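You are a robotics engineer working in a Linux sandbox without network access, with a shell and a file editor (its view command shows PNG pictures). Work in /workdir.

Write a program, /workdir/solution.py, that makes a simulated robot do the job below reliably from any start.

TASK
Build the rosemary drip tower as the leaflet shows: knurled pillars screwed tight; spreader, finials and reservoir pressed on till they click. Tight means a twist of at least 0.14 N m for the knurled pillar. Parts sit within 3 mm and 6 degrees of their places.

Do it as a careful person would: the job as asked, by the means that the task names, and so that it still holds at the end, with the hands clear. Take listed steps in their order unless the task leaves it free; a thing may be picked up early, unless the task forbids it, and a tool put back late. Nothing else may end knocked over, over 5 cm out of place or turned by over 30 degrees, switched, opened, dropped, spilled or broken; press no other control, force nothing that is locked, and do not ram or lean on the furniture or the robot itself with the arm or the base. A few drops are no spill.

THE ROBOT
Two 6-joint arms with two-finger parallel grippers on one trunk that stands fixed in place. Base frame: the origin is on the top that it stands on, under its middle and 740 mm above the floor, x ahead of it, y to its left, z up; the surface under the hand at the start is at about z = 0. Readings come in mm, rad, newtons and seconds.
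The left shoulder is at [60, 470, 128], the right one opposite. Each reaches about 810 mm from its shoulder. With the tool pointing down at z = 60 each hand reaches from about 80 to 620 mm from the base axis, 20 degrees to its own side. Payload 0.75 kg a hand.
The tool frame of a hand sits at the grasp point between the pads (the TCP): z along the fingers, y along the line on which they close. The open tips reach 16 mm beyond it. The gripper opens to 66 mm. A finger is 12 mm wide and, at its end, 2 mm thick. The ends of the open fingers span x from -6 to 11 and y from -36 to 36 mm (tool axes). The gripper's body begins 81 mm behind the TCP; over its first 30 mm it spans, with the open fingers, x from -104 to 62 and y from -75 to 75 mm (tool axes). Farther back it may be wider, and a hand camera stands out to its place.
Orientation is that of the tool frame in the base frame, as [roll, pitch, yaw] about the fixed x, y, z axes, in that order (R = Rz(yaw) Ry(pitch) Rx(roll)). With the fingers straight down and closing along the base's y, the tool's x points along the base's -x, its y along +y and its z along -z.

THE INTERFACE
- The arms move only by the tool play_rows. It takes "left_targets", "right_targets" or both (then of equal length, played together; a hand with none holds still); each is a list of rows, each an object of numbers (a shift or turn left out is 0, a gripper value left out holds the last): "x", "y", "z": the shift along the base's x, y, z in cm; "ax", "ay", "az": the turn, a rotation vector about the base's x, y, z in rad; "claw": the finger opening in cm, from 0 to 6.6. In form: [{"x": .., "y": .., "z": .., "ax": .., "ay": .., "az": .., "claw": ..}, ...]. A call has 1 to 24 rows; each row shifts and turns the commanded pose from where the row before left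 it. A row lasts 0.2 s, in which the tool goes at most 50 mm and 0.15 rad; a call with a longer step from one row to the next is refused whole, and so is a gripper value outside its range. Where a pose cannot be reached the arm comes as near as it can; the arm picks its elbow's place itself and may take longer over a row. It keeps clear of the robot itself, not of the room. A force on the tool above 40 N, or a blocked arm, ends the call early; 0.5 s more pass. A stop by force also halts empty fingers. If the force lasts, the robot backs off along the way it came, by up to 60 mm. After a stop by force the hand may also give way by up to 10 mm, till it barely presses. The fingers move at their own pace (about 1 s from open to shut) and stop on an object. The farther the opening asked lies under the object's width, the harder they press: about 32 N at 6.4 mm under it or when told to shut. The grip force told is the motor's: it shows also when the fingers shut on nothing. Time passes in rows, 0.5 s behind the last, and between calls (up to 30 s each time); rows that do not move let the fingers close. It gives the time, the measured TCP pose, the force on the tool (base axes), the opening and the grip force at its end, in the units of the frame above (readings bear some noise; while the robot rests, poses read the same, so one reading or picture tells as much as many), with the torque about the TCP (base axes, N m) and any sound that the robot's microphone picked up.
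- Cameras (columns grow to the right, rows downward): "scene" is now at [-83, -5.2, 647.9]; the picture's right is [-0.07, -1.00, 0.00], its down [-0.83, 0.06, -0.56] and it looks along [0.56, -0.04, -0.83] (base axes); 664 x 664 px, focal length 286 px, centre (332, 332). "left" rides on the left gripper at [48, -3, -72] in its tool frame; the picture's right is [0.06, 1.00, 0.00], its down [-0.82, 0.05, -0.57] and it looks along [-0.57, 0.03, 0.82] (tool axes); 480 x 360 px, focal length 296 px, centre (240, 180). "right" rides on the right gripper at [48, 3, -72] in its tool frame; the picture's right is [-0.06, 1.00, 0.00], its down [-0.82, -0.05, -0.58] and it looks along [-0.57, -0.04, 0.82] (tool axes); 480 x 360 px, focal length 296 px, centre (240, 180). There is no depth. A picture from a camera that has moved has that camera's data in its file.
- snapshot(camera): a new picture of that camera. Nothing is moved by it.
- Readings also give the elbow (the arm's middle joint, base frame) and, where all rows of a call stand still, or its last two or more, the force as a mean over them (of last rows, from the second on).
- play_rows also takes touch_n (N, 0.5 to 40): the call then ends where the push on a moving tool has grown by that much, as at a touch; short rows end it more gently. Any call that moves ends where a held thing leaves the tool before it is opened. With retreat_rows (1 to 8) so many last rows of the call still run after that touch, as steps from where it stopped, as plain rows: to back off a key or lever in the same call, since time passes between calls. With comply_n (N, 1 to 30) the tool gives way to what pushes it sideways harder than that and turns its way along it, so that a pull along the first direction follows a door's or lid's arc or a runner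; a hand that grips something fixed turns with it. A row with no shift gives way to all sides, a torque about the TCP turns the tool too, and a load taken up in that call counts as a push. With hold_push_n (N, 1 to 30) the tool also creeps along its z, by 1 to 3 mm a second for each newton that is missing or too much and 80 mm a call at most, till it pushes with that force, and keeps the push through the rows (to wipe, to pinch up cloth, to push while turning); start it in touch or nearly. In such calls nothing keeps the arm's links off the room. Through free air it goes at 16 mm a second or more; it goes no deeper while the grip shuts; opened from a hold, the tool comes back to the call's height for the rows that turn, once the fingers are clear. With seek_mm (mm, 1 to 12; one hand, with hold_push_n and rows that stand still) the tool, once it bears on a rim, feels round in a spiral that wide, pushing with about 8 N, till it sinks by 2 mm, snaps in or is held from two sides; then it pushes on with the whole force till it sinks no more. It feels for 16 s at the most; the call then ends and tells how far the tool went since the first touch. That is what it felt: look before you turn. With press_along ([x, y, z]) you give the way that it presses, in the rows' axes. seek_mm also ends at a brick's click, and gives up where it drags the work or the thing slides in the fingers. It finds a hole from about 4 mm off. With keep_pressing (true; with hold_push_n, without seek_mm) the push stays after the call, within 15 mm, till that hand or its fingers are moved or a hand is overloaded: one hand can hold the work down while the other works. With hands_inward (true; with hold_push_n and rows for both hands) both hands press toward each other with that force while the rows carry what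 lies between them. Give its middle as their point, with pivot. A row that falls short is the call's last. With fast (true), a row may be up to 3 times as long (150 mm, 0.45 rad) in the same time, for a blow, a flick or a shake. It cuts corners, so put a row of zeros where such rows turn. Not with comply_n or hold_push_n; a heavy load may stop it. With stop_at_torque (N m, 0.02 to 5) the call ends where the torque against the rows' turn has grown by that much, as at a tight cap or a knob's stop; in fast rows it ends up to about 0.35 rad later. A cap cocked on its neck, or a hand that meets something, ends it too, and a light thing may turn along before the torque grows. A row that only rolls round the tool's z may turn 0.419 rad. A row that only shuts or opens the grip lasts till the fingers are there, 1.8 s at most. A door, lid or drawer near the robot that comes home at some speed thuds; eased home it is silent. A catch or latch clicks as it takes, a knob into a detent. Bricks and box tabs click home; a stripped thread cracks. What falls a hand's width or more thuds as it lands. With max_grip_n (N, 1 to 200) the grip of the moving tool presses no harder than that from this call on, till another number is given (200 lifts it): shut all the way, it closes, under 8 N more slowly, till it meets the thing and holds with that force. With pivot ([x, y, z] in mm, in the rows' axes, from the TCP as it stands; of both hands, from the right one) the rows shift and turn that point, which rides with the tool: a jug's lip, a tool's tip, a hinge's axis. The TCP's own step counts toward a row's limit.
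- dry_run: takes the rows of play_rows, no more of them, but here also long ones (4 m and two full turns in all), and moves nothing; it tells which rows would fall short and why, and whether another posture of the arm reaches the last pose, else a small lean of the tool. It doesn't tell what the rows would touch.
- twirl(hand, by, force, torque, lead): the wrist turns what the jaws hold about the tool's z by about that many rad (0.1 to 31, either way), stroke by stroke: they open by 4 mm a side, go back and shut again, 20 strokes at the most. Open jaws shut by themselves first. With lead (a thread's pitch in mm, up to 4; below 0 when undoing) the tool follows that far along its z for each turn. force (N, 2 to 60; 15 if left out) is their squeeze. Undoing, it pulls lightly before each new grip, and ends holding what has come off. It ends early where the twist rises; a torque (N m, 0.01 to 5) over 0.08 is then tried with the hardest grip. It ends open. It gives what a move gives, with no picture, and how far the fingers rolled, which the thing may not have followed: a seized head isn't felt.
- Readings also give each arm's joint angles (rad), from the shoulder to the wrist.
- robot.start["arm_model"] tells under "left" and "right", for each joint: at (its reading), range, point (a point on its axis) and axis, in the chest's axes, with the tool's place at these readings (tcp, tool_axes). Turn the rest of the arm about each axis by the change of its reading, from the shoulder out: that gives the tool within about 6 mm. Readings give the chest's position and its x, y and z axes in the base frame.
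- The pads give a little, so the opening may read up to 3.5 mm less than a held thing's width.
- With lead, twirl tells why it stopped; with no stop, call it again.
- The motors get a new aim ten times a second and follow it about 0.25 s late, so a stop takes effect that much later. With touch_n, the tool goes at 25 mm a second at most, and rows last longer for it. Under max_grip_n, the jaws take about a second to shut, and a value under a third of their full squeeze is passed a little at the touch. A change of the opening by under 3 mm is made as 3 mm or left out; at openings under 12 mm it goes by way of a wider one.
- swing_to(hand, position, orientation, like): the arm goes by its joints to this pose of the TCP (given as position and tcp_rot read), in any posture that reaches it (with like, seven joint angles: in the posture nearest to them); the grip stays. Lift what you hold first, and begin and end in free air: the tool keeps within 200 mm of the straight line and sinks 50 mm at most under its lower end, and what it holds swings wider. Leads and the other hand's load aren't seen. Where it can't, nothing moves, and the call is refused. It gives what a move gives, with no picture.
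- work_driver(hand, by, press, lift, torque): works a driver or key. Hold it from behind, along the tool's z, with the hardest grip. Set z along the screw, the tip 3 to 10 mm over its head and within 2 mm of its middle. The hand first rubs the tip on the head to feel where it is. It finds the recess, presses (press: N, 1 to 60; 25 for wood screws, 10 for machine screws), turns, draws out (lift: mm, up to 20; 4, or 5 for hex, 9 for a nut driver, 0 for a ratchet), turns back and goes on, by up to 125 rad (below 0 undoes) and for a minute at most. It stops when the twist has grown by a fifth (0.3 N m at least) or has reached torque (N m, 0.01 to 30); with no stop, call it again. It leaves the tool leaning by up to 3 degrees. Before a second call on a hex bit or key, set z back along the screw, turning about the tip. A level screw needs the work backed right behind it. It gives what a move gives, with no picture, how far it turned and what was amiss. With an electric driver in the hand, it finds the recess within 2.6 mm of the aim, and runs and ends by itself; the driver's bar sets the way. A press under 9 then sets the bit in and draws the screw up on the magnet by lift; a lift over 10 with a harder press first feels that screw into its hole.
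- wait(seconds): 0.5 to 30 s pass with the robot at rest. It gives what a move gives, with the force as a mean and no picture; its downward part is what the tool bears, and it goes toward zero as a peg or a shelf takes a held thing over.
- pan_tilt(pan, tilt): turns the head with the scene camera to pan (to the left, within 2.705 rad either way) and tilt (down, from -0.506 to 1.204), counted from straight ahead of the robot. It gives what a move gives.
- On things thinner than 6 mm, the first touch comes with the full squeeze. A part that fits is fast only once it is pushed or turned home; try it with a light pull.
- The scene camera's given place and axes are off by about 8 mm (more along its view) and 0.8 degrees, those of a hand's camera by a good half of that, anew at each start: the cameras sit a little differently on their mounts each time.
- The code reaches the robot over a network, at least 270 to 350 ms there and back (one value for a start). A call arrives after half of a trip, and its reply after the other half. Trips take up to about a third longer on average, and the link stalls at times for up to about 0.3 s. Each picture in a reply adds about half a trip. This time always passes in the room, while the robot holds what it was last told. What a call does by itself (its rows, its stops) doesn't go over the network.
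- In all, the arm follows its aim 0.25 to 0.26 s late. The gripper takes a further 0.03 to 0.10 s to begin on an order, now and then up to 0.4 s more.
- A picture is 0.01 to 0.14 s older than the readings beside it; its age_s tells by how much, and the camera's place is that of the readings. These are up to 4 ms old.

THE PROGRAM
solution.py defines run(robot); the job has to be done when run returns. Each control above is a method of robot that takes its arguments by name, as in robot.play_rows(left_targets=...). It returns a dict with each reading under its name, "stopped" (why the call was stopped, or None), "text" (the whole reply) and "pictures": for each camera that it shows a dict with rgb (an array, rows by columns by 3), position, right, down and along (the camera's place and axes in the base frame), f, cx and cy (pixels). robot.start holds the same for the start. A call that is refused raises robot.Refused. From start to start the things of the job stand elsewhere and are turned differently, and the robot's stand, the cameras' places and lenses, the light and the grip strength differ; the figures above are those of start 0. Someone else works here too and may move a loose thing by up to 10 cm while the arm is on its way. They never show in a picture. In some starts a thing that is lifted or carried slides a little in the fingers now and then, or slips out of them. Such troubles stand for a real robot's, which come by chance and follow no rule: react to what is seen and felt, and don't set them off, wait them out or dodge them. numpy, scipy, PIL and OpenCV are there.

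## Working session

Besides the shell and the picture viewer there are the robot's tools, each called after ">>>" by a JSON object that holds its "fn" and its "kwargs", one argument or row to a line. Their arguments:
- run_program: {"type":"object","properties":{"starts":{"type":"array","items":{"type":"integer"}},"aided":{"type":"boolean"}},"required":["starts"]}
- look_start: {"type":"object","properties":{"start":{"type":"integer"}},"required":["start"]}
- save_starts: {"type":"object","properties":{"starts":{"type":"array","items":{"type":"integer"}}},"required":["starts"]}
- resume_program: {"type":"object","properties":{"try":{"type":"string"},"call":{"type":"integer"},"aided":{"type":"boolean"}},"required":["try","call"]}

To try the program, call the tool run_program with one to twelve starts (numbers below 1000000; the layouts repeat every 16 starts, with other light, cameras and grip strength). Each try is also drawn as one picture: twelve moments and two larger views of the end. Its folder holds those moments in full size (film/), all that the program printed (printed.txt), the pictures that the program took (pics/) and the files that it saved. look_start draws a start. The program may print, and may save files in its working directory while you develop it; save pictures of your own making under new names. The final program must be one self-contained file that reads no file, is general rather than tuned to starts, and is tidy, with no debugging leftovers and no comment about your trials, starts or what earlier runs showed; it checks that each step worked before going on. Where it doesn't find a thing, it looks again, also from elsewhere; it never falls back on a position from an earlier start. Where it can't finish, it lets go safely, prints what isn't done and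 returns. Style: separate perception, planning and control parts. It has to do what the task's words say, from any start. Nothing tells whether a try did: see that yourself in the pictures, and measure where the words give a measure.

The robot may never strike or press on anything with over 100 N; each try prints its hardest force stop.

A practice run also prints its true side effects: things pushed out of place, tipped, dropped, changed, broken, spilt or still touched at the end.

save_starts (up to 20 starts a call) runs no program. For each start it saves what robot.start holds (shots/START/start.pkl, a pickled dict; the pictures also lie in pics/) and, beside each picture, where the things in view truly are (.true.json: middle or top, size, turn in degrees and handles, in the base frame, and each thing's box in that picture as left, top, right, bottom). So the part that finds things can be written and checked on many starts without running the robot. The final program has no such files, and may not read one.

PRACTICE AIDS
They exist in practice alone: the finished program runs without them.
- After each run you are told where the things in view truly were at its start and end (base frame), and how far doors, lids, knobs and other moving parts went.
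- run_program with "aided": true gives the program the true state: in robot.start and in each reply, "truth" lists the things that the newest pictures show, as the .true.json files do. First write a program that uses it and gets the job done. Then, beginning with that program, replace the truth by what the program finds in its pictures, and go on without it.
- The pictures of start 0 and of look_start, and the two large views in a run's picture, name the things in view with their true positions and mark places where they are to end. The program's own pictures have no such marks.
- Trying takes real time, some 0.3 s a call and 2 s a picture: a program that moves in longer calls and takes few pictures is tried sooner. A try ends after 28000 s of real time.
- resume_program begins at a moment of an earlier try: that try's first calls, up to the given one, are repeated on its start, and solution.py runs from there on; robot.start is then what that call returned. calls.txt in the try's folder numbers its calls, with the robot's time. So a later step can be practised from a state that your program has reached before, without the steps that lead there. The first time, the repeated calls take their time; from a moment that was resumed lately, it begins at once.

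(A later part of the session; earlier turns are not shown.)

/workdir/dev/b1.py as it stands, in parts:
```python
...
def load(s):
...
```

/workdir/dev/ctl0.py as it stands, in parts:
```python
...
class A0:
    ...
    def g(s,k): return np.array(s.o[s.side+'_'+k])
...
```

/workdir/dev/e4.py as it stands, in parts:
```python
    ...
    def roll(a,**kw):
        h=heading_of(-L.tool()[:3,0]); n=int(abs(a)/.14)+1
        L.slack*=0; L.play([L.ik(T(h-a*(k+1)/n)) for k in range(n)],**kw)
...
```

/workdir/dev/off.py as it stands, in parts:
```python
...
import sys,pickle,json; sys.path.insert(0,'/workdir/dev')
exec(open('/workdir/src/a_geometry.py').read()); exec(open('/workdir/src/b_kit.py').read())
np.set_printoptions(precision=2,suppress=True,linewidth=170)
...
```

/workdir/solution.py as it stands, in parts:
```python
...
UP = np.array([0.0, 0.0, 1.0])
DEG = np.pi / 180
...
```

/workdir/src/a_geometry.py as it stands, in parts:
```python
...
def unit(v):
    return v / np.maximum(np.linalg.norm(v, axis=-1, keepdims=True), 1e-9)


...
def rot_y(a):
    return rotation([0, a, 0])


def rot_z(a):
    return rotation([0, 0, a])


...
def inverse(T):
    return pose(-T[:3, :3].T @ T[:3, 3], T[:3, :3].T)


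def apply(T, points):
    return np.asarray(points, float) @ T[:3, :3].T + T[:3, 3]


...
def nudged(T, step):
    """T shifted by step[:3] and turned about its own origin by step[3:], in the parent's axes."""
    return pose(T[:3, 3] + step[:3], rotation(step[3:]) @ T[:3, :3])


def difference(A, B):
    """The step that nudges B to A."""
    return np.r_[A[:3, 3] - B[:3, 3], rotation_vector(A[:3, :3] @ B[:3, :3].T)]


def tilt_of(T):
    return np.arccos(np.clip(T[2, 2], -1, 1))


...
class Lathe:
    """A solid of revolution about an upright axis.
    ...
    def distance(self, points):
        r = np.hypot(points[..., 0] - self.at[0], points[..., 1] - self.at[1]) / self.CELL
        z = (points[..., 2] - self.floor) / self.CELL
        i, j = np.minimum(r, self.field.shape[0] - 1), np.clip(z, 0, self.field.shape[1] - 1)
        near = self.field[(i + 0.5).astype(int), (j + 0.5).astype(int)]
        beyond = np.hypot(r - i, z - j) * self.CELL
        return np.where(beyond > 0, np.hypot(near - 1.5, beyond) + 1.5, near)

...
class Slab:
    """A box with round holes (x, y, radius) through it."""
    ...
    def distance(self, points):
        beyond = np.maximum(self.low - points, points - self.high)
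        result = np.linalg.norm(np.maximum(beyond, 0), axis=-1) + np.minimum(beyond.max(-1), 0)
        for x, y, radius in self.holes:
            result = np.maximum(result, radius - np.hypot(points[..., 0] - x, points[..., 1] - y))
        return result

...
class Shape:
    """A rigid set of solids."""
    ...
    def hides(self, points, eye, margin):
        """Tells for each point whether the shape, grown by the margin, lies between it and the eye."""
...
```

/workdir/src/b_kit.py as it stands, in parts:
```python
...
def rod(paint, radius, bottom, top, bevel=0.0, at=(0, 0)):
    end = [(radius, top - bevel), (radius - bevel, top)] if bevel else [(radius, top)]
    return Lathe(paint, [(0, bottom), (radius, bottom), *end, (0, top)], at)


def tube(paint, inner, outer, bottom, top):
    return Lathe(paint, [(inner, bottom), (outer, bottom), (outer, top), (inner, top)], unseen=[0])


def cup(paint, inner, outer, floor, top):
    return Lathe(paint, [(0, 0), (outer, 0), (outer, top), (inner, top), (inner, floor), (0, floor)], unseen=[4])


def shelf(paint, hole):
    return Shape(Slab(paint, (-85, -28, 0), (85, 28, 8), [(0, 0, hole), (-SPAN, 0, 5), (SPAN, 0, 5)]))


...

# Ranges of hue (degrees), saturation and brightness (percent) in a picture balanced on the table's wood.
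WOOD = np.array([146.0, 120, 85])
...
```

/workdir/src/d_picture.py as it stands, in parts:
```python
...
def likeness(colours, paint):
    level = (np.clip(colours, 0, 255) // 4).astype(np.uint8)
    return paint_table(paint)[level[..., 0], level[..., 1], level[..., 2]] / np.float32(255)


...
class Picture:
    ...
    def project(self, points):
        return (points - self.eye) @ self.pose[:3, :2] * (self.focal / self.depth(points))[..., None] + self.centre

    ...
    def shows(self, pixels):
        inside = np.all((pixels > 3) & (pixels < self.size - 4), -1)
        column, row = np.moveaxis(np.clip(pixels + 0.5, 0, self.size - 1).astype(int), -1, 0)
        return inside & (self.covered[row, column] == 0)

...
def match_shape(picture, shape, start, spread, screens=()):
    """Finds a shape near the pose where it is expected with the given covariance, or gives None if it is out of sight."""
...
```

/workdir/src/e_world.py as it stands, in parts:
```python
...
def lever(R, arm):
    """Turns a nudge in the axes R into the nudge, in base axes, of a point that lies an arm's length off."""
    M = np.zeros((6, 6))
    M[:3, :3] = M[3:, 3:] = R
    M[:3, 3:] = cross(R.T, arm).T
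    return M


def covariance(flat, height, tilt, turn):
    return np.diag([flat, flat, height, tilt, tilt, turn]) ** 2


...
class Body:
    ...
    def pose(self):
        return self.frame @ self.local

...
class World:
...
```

View /tmp/m1.jpg

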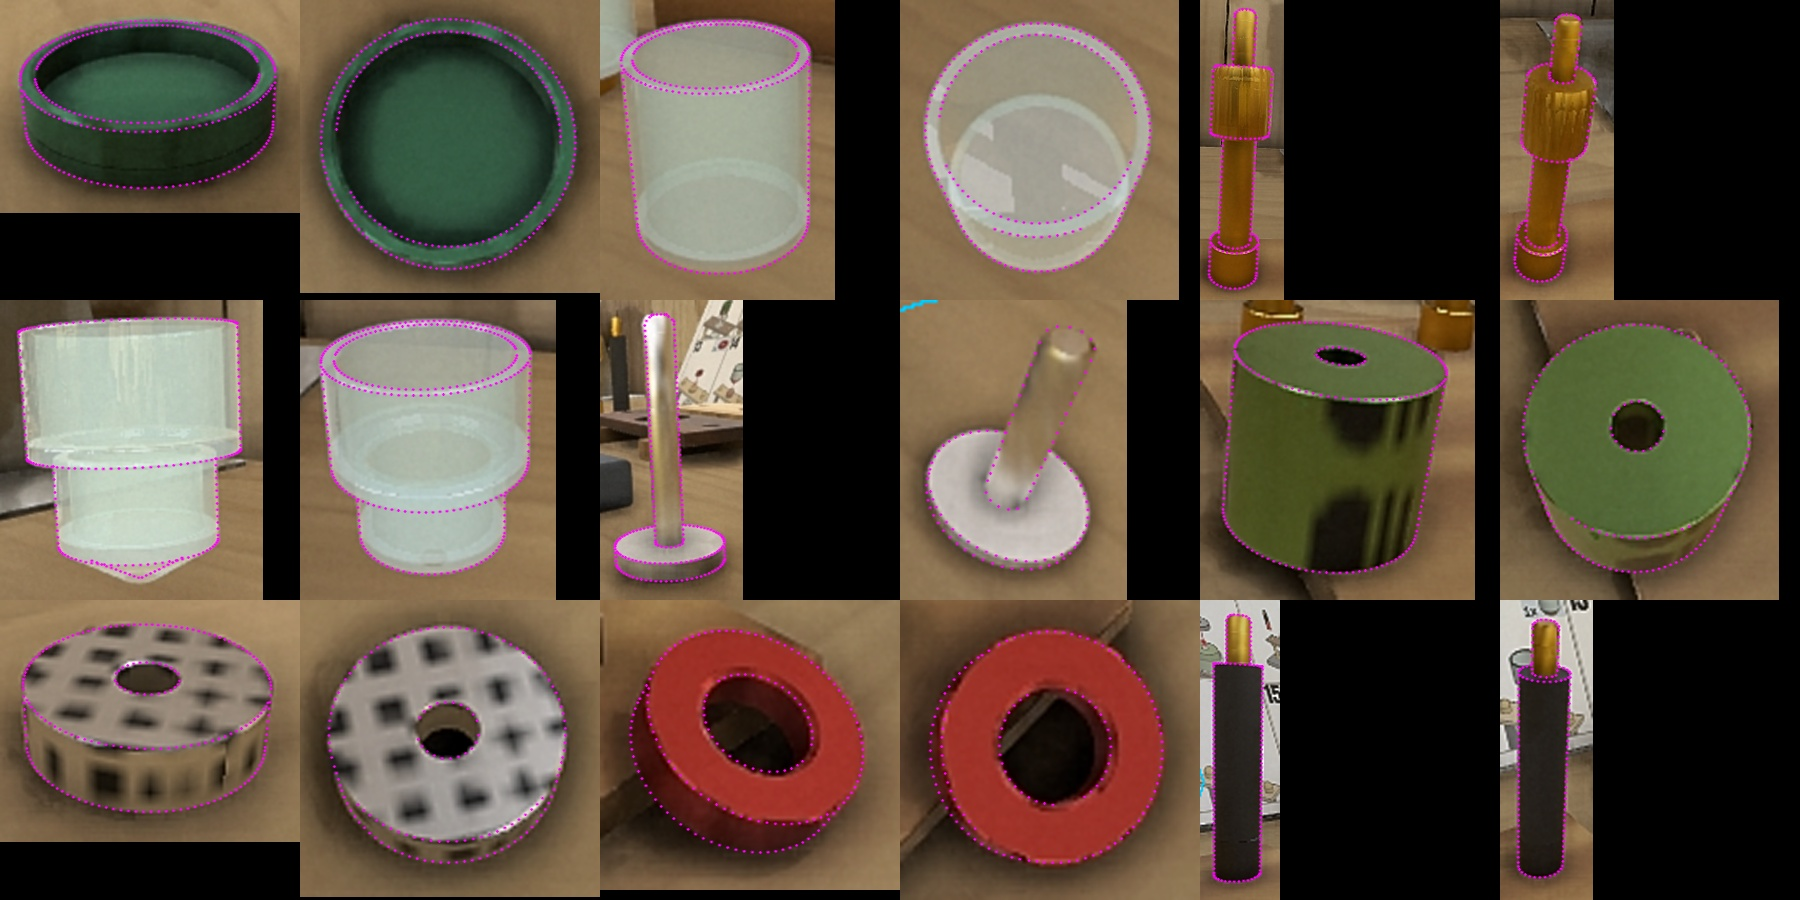

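View /tmp/m2.jpg

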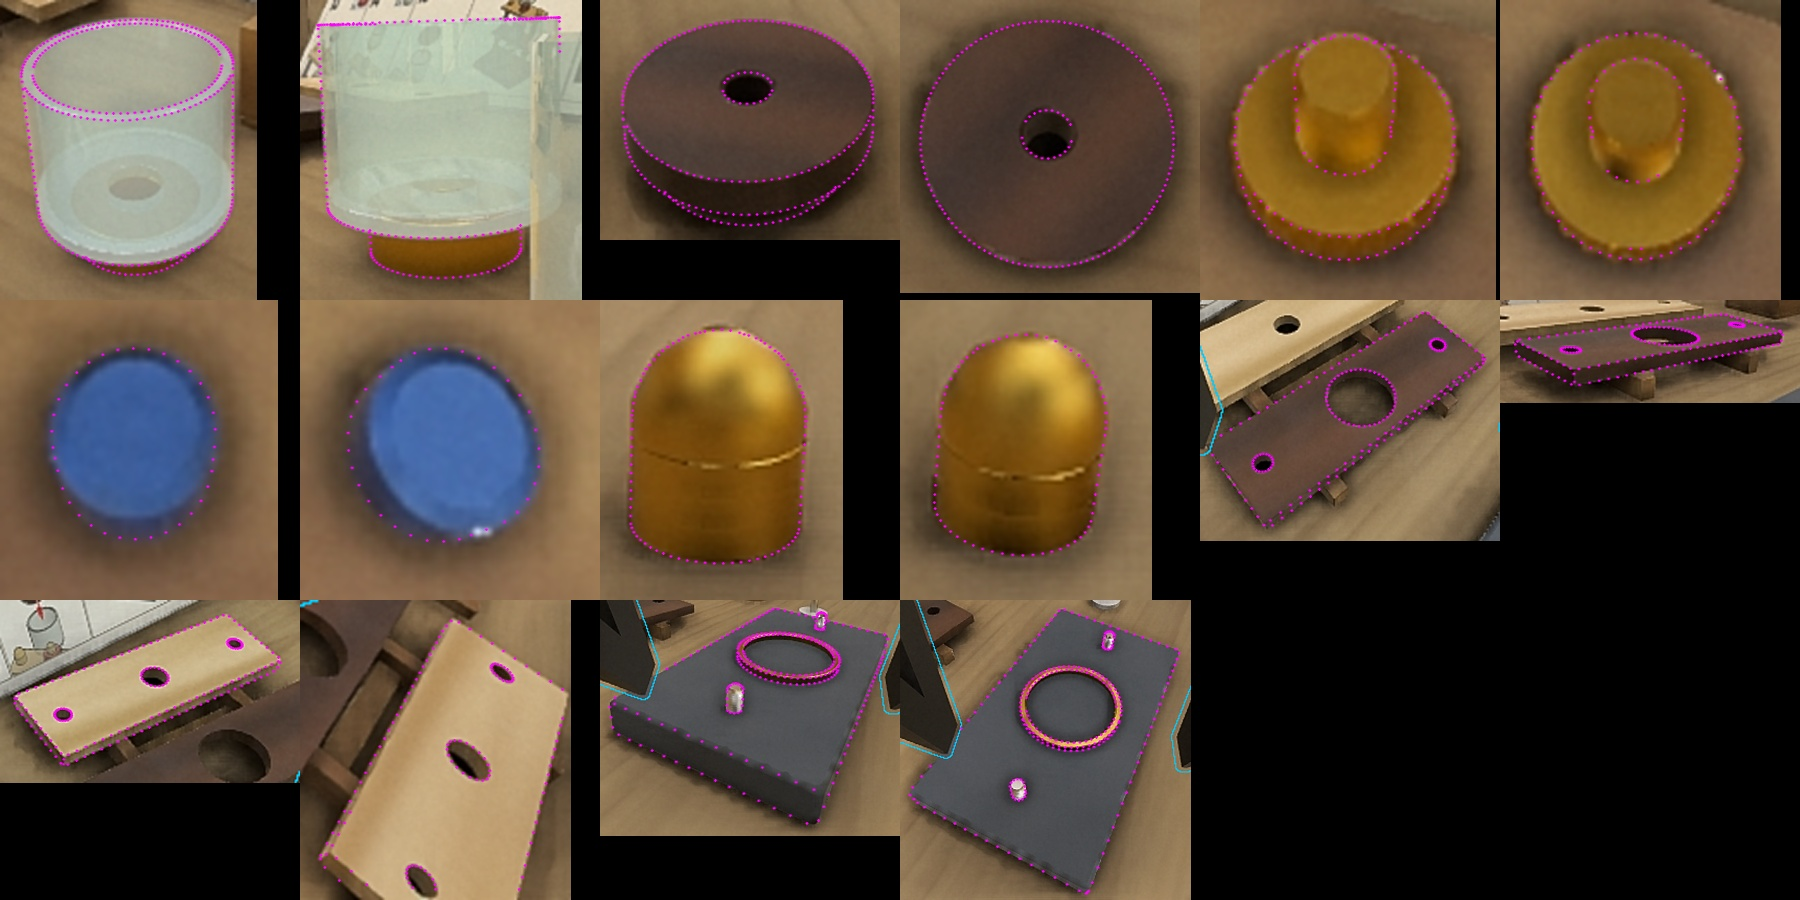

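View /tmp/m.jpg

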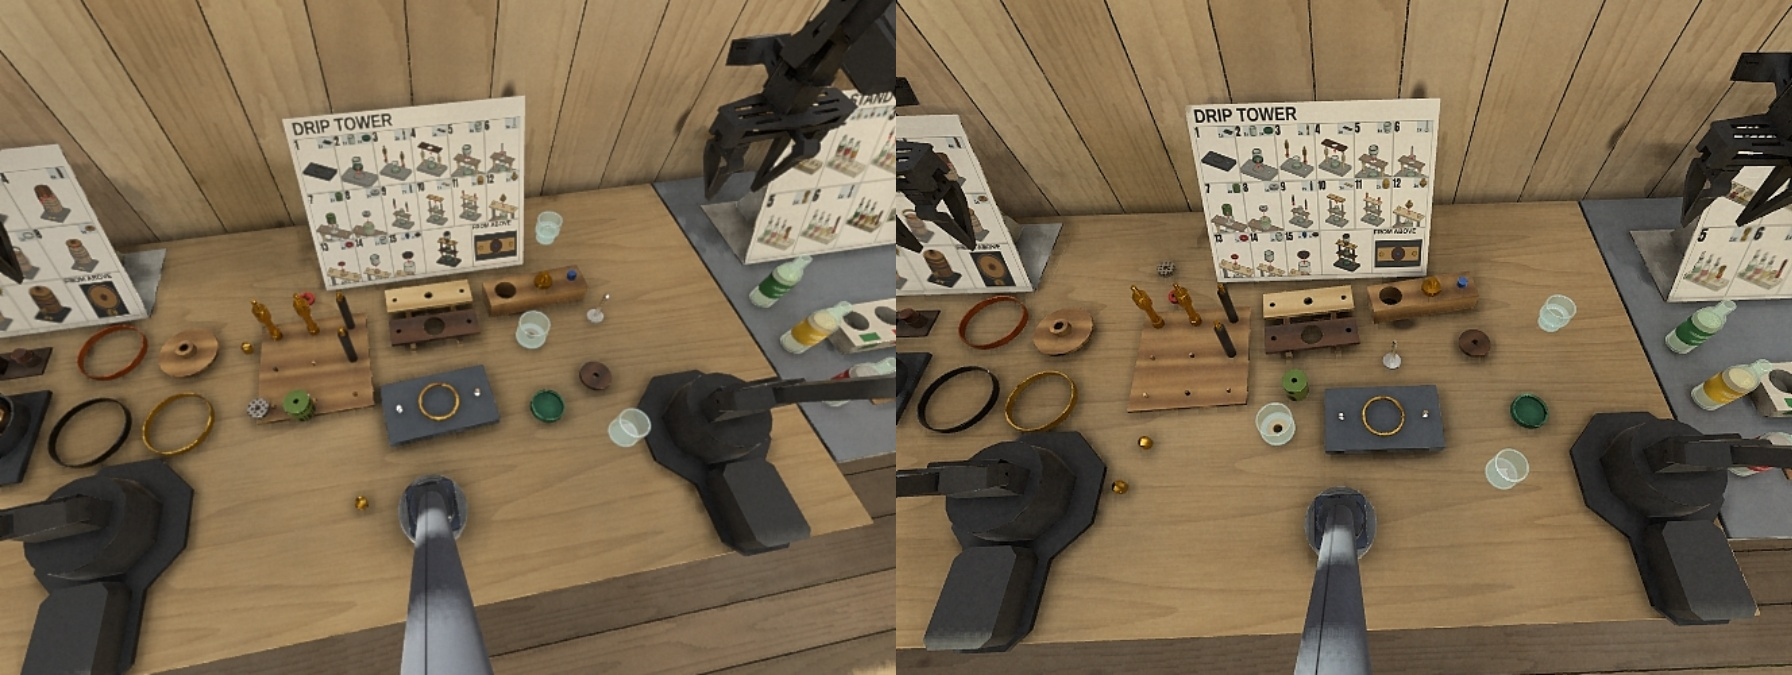

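```bash
cd /workdir; python3 - <<'E'
s=open('src/b_kit.py').read()
i=s.index('def shelf('); j=s.index('# Ranges of hue')
s=s[:i]+'''def turned(paint, *outline, unseen=()):
    return Shape(Lathe(paint, outline, unseen=unseen))


def shelf(paint, hole):
    return Shape(Slab(paint, (-84.9, -27.9, 0), (84.9, 27.9, 8), [(0, 0, hole), (-SPAN, 0, 5.1), (SPAN, 0, 5.1)]))


SPAN = 68.0
PEGS = list(itertools.product((-75, 0, 75), (-70, 0, 70)))
DOME = [(9.35 * np.cos(a), 12.4 + 9.3 * np.sin(a)) for a in np.arange(6) * 15 * DEG]
SHAPES = {
    "base": Shape(Slab("slate", (-94.3, -54.4, 0.5), (94.3, 54.4, 19.4)), tube("brass", 30.3, 33.8, 20, 24.5),
                  *[rod("steel", 3.8, 20, 33.5, 1.5, (x, 0)) for x in (-SPAN, SPAN)]),
    "saucer": Shape(cup("green", 25.6, 28.9, 4, 13.4)),
    "beaker": Shape(cup("glass", 21.7, 24.6, 3, 52)),
    "knurled pillar": turned("brass", (0, 0), (10.2, 0), (10.2, 15), (6.8, 15), (6.8, 61.6), (12, 61.6), (12, 87.5),
                             (11, 88.5), (4.3, 88.5), (4.3, 109), (3, 110.3), (0, 110.3)),
    "dark shelf": shelf("walnut", 20.7),
    "chamber": turned("glass", (0, 0), (17, 10.4), (20, 10.4), (20, 32.6), (26.1, 32.6), (26.1, 62.4), (22.8, 62.4),
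                      (22.8, 35), (17, 35), (17, 13), (0, 13), unseen=[1, 3, 7, 8, 9]),
    "filter": turned("steel", (0, 0), (15.8, 0), (15.8, 5), (4, 5), (4, 68), (2.3, 69.8), (0, 69.8), unseen=[3]),
    "basket": Shape(tube("leaf", 5, 21.4, 0, 37.3)),
    "spreader": Shape(tube("mesh", 4.7, 17.9, 0, 10)),
    "plain pillar": Shape(rod("black", 8.9, 0, 82), rod("brass", 4.3, 82, 100, 1.2)),
    "pale shelf": shelf("maple", 8.6),
    "finial": turned("brass", (0, 0), (9.35, 0), *DOME, (0, 21.7)),
    "nozzle": turned("brass", (0, 0), (2, 0), (7.4, 8), (7.4, 18), (17.3, 18), (17.3, 28), (7.3, 28), (7.3, 45.8),
                     (5.7, 47.4), (0, 47.4)),
    "ring": Shape(tube("red", 8.05, 15.95, 0, 8)),
    "reservoir": Shape(Lathe("glass", [(7.5, 12.5), (28, 12.5), (28, 55), (25.1, 55), (25.1, 15.5), (7.5, 15.5)],
                             unseen=[0, 4, 5]), tube("brass", 7.5, 18.3, 0, 12.5)),
    "lid": turned("walnut", (5.65, 0), (24, 0), (24, 7), (28, 7), (28, 15.3), (5.65, 15.3), unseen=[0, 1]),
    "stopper": turned("blue", (0, 0), (4.8, 0), (4.8, 12), (8.9, 12), (8.9, 23.8), (7.2, 25.5), (0, 25.5)),
    "board": Shape(Slab("beech", (-100, -100, 0), (105, 100, 8)), *[rod("beech", 3.5, 8, 17, at=at) for at in PEGS]),
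    "rack": Shape(Slab("beech", (-115, -30, 0), (85, 30, 40), [(-77, 0, 21), (0, 0, 8.5), (60, 0, 5.5)])),
    "rails": Shape(*[Slab("beech", (x - 5, -40, 0), (x + 5, 116, 12)) for x in (-45, 45)]),
    "leaflet": Shape(Slab("paper", (0, -210, 0), (2, 210, 298))),
}

'''+s[j:]
s=s.replace('''# Ranges of hue''','''# The height at which a part stands in its holder before the job.
HOLDER_HEIGHTS = {"knurled pillar": 8, "plain pillar": 8, "dark shelf": 12, "pale shelf": 12, "nozzle": 22, "stopper": 28}
REVERSIBLE = {"basket", "spreader", "ring", "dark shelf", "pale shelf"}

# Ranges of hue''')
open('src/b_kit.py','w').write(s)
E
cat > src/f_find.py <<'E'
# ======================================================================================
# Perception: finding things whose place is not known
# ======================================================================================

MAP_CORNER, MAP_CELL, MAP_SIZE = np.array([-80.0, -680]), 4.0, (200, 340)
CAMERA_DOUBT = covariance(0.8, 0.8, 0.005, 0.005)


@dataclass
class Sighting:
    kind: str
    pose: np.ndarray
    spread: np.ndarray
    support: float = 0.0

    @property
    def middle(self):
        return apply(self.pose, SHAPES[self.kind].middle)


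def paint_map(pictures, paint, heights):
    """How well the pictures agree that the paint is at these heights above each cell of the table."""
    total, count = 0, 0.3
    for picture in pictures:
        seen = np.float32(picture.covered == 0)
        layers = np.dstack([likeness(picture.rgb, paint) * seen, seen])
        lens = np.array([[picture.focal, 0, picture.centre[0]], [0, picture.focal, picture.centre[1]], [0, 0, 1]])
        for height in heights:
            plane = picture.pose[:3, :3].T @ np.c_[MAP_CELL * np.eye(3)[:, [1, 0]], [*MAP_CORNER, height] - picture.eye]
            flat = cv2.warpPerspective(layers, lens @ plane, MAP_SIZE[::-1], flags=cv2.WARP_INVERSE_MAP | cv2.INTER_LINEAR)
            rows, columns = np.ogrid[:MAP_SIZE[0], :MAP_SIZE[1]]
            depth = plane[2, 0] * columns + plane[2, 1] * rows + plane[2, 2]
            weight = (depth > 40) * np.minimum(1, (picture.eye[2] + 60) / np.maximum(depth, 40)) ** 2 / len(heights)
            total, count = total + flat[..., 0] * weight, count + flat[..., 1] * weight
    return total / count


def likely_places(pictures, kind, floor, most):
    """Where blobs of the kind's paint and size lie, each with the heading of its longest extent."""
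    solid = SHAPES[kind].solids[0]
    paint = paint_map(pictures, solid.paint, floor + solid.high[2] * np.array([0.1, 0.5, 0.9]))
    size = min(solid.high[1] * 1.5, solid.high[0]) / MAP_CELL
    blobs = cv2.GaussianBlur(paint, (0, 0), size / 2) - 0.8 * cv2.GaussianBlur(paint, (0, 0), 1.5 * size)
    peaks = np.argwhere((blobs == ndimage.maximum_filter(blobs, int(2 * size) + 3)) & (blobs > 0.08))
    for cell in sorted(peaks, key=lambda cell: -blobs[tuple(cell)])[:most]:
        offsets = np.argwhere(paint > 0.6 * blobs[tuple(cell)]) - cell
        offsets = offsets[np.linalg.norm(offsets, axis=1) < 1.2 * solid.high[0] / MAP_CELL]
        if SHAPES[kind].round or len(offsets) < 9:
            yield MAP_CORNER + MAP_CELL * cell, 0.0
        else:
            yield best_box(paint, cell, solid.high[:2] / MAP_CELL)


def best_box(paint, cell, half):
    """The middle and heading of the box, over the given cell, that the paint fills best."""
    reach = int(np.hypot(*half)) + 4
    patch = cv2.getRectSubPix(paint.astype(np.float32), (4 * reach + 1,) * 2, cell[::-1].astype(float))
    offsets = np.moveaxis(np.mgrid[-reach:reach + 1, -reach:reach + 1], 0, -1)
    fits = []
    for heading in np.arange(0, np.pi, 3 * DEG):
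        beyond = (abs(offsets @ rot_z(heading)[:2, :2]) - half).max(2)
        fill = cv2.matchTemplate(patch, np.float32(np.clip(-beyond, -1, 1) * (beyond < 3)), cv2.TM_CCORR) * (beyond < 0)
        fits.append((fill.max(), MAP_CORNER + MAP_CELL * (cell + offsets.reshape(-1, 2)[fill.argmax()]), heading))
    return max(fits, key=lambda fit: fit[0])[1:]


@functools.cache
def toppled_poses(kind):
    """The poses, with the middle above the origin, in which a round part can rest other than upright."""
    shape = SHAPES[kind]
    if not shape.round:
        return []
    section = np.vstack([solid.outline * [sign, 1] for solid in shape.solids for sign in (1, -1)]) - [0, shape.middle[2]]
    hull = cv2.convexHull(section.astype(np.float32))[:, 0].astype(float)
    poses = []
    for a, b in zip(hull, np.roll(hull, -1, 0)):
        outward, upward = unit(b - a)[::-1] * [1, -1]
        lying = pose(UP * (a @ [outward, upward]), rot_y(np.arctan2(outward, -upward))) @ pose(-shape.middle)
        if outward > 0.1 and np.linalg.norm(b - a) > max(11, shape.radius):
            poses += [pose(R=rot_z(heading)) @ lying for heading in np.arange(0, 360, 30) * DEG]
        elif upward > 0.999 and np.linalg.norm(b - a) > 0.4 * shape.height and kind not in REVERSIBLE:
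            poses.append(lying)
    return poses


def best_views(world, pictures, middle, reach, most=3):
    """The pictures that show a place best and from different sides, each with its screens."""
    probes = middle + np.r_[np.eye(3), -np.eye(3)[:2], [UP / 2]] * 0.55 * reach
    rated = []
    for picture in pictures:
        clear = picture.shows(picture.project(probes))
        if clear.mean() > 0.6:
            screens = world.screens(picture, middle, reach)
            for shape, T in screens:
                clear &= ~shape.hides(apply(inverse(T), probes), apply(inverse(T), picture.eye), 0)
            rated.append([clear.mean() ** 3 / np.linalg.norm(picture.eye - middle), picture, screens])
    chosen = []
    while rated and len(chosen) < most:
        rated.sort(key=lambda view: view[0])
        rating, picture, screens = rated.pop()
        if chosen and rating < 1 / 900:
            break
        chosen.append((picture, screens))
        for view in rated:
            view[0] *= min(1, 0.6 + np.linalg.norm(unit(view[1].eye - middle) - unit(picture.eye - middle)))
    return chosen


def weigh(views, kind, T, spread):
    """Refines a guessed pose with each view in turn and tells how well they all support the result."""
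    shape = SHAPES[kind]
    M = lever(np.eye(3), -T[:3, :3] @ shape.middle)
    spread = M @ spread @ M.T
    for picture, screens in views:
        match = match_shape(picture, shape, T, spread + CAMERA_DOUBT, screens)
        if match and match.support > 0.25:
            gain = spread @ np.linalg.inv(np.eye(6) + match.information @ (spread + CAMERA_DOUBT))
            T = nudged(T, gain @ (match.pull + match.information @ difference(match.pose, T)))
            spread = spread - gain @ match.information @ spread
        elif match and match.share > 0.6:
            return Sighting(kind, T, spread)
    matches = [m for picture, screens in views if (m := match_shape(picture, shape, T, CAMERA_DOUBT / 4, screens))]
    return Sighting(kind, T, spread, sum(m.support * m.share for m in matches) / max(sum(m.share for m in matches), 0.6))


def sightings(world, pictures, kind, floor, most, toppled):
    """The best pose of a kind at each of its likely places."""
    shape = SHAPES[kind]
    for (x, y), heading in likely_places(pictures, kind, floor, most):
        spot = pose((x, y, floor), rot_z(heading))
        middle = apply(spot, shape.middle)
        if any(body.shape.round and np.linalg.norm(body.middle - middle) < body.shape.radius for body in world.bodies):
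            continue
        views = best_views(world, pictures, middle, shape.reach)
        best = weigh(views, kind, spot, covariance(6, 4, 0.003, 0.05 * (not shape.round)))
        if best.support < 0.8 and (toppled or best.support > 0.4):
            others = [weigh(views, kind, best.pose, covariance(3, 4, 0.3, 0.05))]
            if toppled:
                rough = [weigh(views[:1], kind, spot @ T, covariance(8, 2, 0.02, 0.25)) for T in toppled_poses(kind)]
                rough.sort(key=lambda sighting: -sighting.support)
                others += [weigh(views, kind, sighting.pose, covariance(3, 4, 0.08, 0.15)) for sighting in rough[:4]]
            best = max([best, *others], key=lambda sighting: sighting.support + 0.05 * (sighting is best))
        yield best


def clashes(a, b):
    """Whether two things would fill the same room."""
    if not SHAPES[a.kind].round:
        a, b = b, a
    if SHAPES[b.kind].round:
        return np.linalg.norm(a.middle - b.middle) < 0.8 * max(SHAPES[a.kind].radius + SHAPES[b.kind].radius, 0)
    return SHAPES[b.kind].distance(apply(inverse(b.pose), a.middle)) < 0


E
cat > dev/b8.py <<'E'
from lib import *
ims=[];lab=[]
for s in map(int,sys.argv[1:]):
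    V,B=pickle.load(open(f'/tmp/v{s}.pkl','rb')); W=World(); W.add('base',B[0][1],covariance(0,0,0,0)); t0=time.time(); out=[]
    for k in list(SHAPES)[1:17]:
        n=2 if k in('finial','knurled pillar','plain pillar') else 1
        S=list(sightings(W,V,k,HOLDER_HEIGHTS.get(k,2),n+3,False))
        out.append(k[:7]+':'+','.join(('*' if any(a==k and np.linalg.norm(T[:3,3]-g.pose[:3,3])<3 for a,T in B) else '')+'%d'%(g.support*100)+('t%d'%(tilt_of(g.pose)/DEG) if tilt_of(g.pose)>.03 else '') for g in S))
    print(s,round(time.time()-t0),*out)
E
(python3 dev/b8.py 0 1 2 4 5 7 > /tmp/o1 2>&1 &  python3 dev/b8.py 9 10 11 12 14 15 > /tmp/o2 2>&1; wait); cat /tmp/o1 /tmp/o2
```

```text
0 8 saucer:*75,26 beaker:53t4,73,42,0 knurled:*62,75,0,0,0 dark sh:*81,*81,0,0 chamber:*77,38,56,0 filter:0,38,27,29 basket:*76,5 spreade:79,50t18,0,36 plain p:*82,*84,0,0,31 pale sh:*84,*84,0,0 finial:*81,54,91,56,0 nozzle:*74,0,0,0 ring:86t17,0 reservo:0,87,47,0 lid:0,29,*74,0 stopper:*73
1 8 saucer:*80,25 beaker:56t3,*71,56,25 knurled:*61,75,0,0,0 dark sh:*78,*78,0,0 chamber:*80,48,44,23 filter:32,0,39,0 basket:*73,0 spreade:79,30,45,40 plain p:*75,*87,0,31,0 pale sh:*87,*87,0,0 finial:78,*79,52,55,37 nozzle:0,*68,0,31 ring:87t19,0 reservo:33,40,79,0 lid:*71,0,0,0 stopper:*0
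2 8 saucer:*72 beaker:36,*65,41,36 knurled:*56,70,0,0,0 dark sh:*70,*70,0,27 chamber:*76,50,0,34 filter:0,28,0,27 basket:*62 spreade:67,38,37,31 plain p:*80,*82,0,0,0 pale sh:*81,*81,0,0 finial:75,*74,51,59,0 nozzle:*70,0,0,0 ring:*80 reservo:0,32,64,37 lid:*58,0,0,0 stopper:*73
4 8 saucer:*62,0 beaker:55t2,*86,51,53 knurled:*63,63,0,0,0 dark sh:*76,*76,0,0 chamber:*82,52,0,39 filter:25,0,27,27 basket:*58,0 spreade:67,47,29,0 plain p:*80,*73,0,0,0 pale sh:*82,*82,0,0 finial:62,*75,0,47,0 nozzle:0,0,*66,24 ring:*77,0 reservo:42,31,87,38 lid:0,0,*59,0 stopper:*74
5 8 saucer:*66 beaker:59t7,46,48,0 knurled:68,*56,0,0,0 dark sh:*71,*71,0,0 chamber:*77,0,30,20 filter:32,25,25,0 basket:*70 spreade:0,40,32,31 plain p:*76,*82,25,29,25 pale sh:*83,*83,29,0 finial:66,*72,52,0,0 nozzle:*69,0,0,0 ring:*77,0 reservo:70t2,82,28,0 lid:*57,27,0,33 stopper:*67,0
7 8 saucer:*80 beaker:55,*74,48,42 knurled:*68,66,0,0,0 dark sh:*80,*80,0,0 chamber:*65,0,53,30 filter:0,0,0,0 basket:*70,0 spreade:70,47t7,31,0 plain p:*76,*74,0,23,29 pale sh:*87,*87,0,0 finial:74,38,0,49,46 nozzle:*72,0,0,28 ring:*87,0 reservo:44,86,37,29 lid:*70,0,30,0 stopper:*73
9 8 saucer:*78,0 beaker:*80,0,52,0 knurled:*72,77,0,26,0 dark sh:*82,*82,0,31 chamber:51,*68,0,0 filter:0,0,0,0 basket:*76 spreade:33,72,0,17 plain p:*83,*76,24,0,0 pale sh:*81,*81,0,0 finial:76,*77,59,47,30 nozzle:*71,0,0,0 ring:*87 reservo:30,72,0,0 lid:*82,0,0,0 stopper:*64
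10 8 saucer:*75,0 beaker:*88,58t2,51,0 knurled:*69,76,0,34,0 dark sh:*79,*79,0,0 chamber:60,*80,46,0 filter:0,32,40,35 basket:*81 spreade:0,73,43,41 plain p:*79,*83,0,0,0 pale sh:*83,*83,0,26 finial:85,52,88,0,33 nozzle:*74,0,30,0 ring:*0,0,0 reservo:0,0,86,0 lid:0,*74,0,0 stopper:*79
11 8 saucer:*70,0 beaker:*80,47,61t7,0 knurled:*65,71,25,0,0 dark sh:*75,*75,0,0 chamber:32,48t5,*79,0 filter:0,20,37,31 basket:*73 spreade:31,32,37,34 plain p:*77,*84,0,29,27 pale sh:*83,*83,0,0 finial:*76,76,47,57t7,33 nozzle:*69,0,0,0 ring:*88,0 reservo:33,90,68,0 lid:*61,0,28,0 stopper:*69
12 8 saucer:*0 beaker:*76,54,38,56t6 knurled:*51,70,0,24,0 dark sh:*74,*74,0,37 chamber:48t2,*79,40,24 filter:0,29,0,31 basket:*73 spreade:75,27,0,39 plain p:*79,*78,21,0,0 pale sh:*74,*74,0,0 finial:54,74,52,0,0 nozzle:*68,0,0,0 ring:*87,0 reservo:0,0,81,0 lid:0,*65,0,0 stopper:*72
14 8 saucer:*74,0 beaker:*82,61,47,0 knurled:*62,70,0,0,0 dark sh:*76,*76,0,27 chamber:*79,50t2,0,39 filter:0,28,0,33 basket:*75,0,0 spreade:0,32,43,69 plain p:*76,*68,0,0,26 pale sh:*87,*87,0,0 finial:*78,46,51,82,0 nozzle:*70,0,0,35 ring:*88,0 reservo:0,0,86,0 lid:*70,32,32,0 stopper:*70
15 8 saucer:*63,27 beaker:42,*86,41,0 knurled:*60,72,0,0,0 dark sh:*76,*76,0,0 chamber:*80,51,41,0 filter:0,28,0,0 basket:*55 spreade:54t9,71,32,45 plain p:*71,*82,0,0,0 pale sh:*83,*83,0,0 finial:*75,76,53,0,0 nozzle:*66,0,0,0 ring:*83,0 reservo:0,30,64,0 lid:*67,0,0,0 stopper:*65
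```

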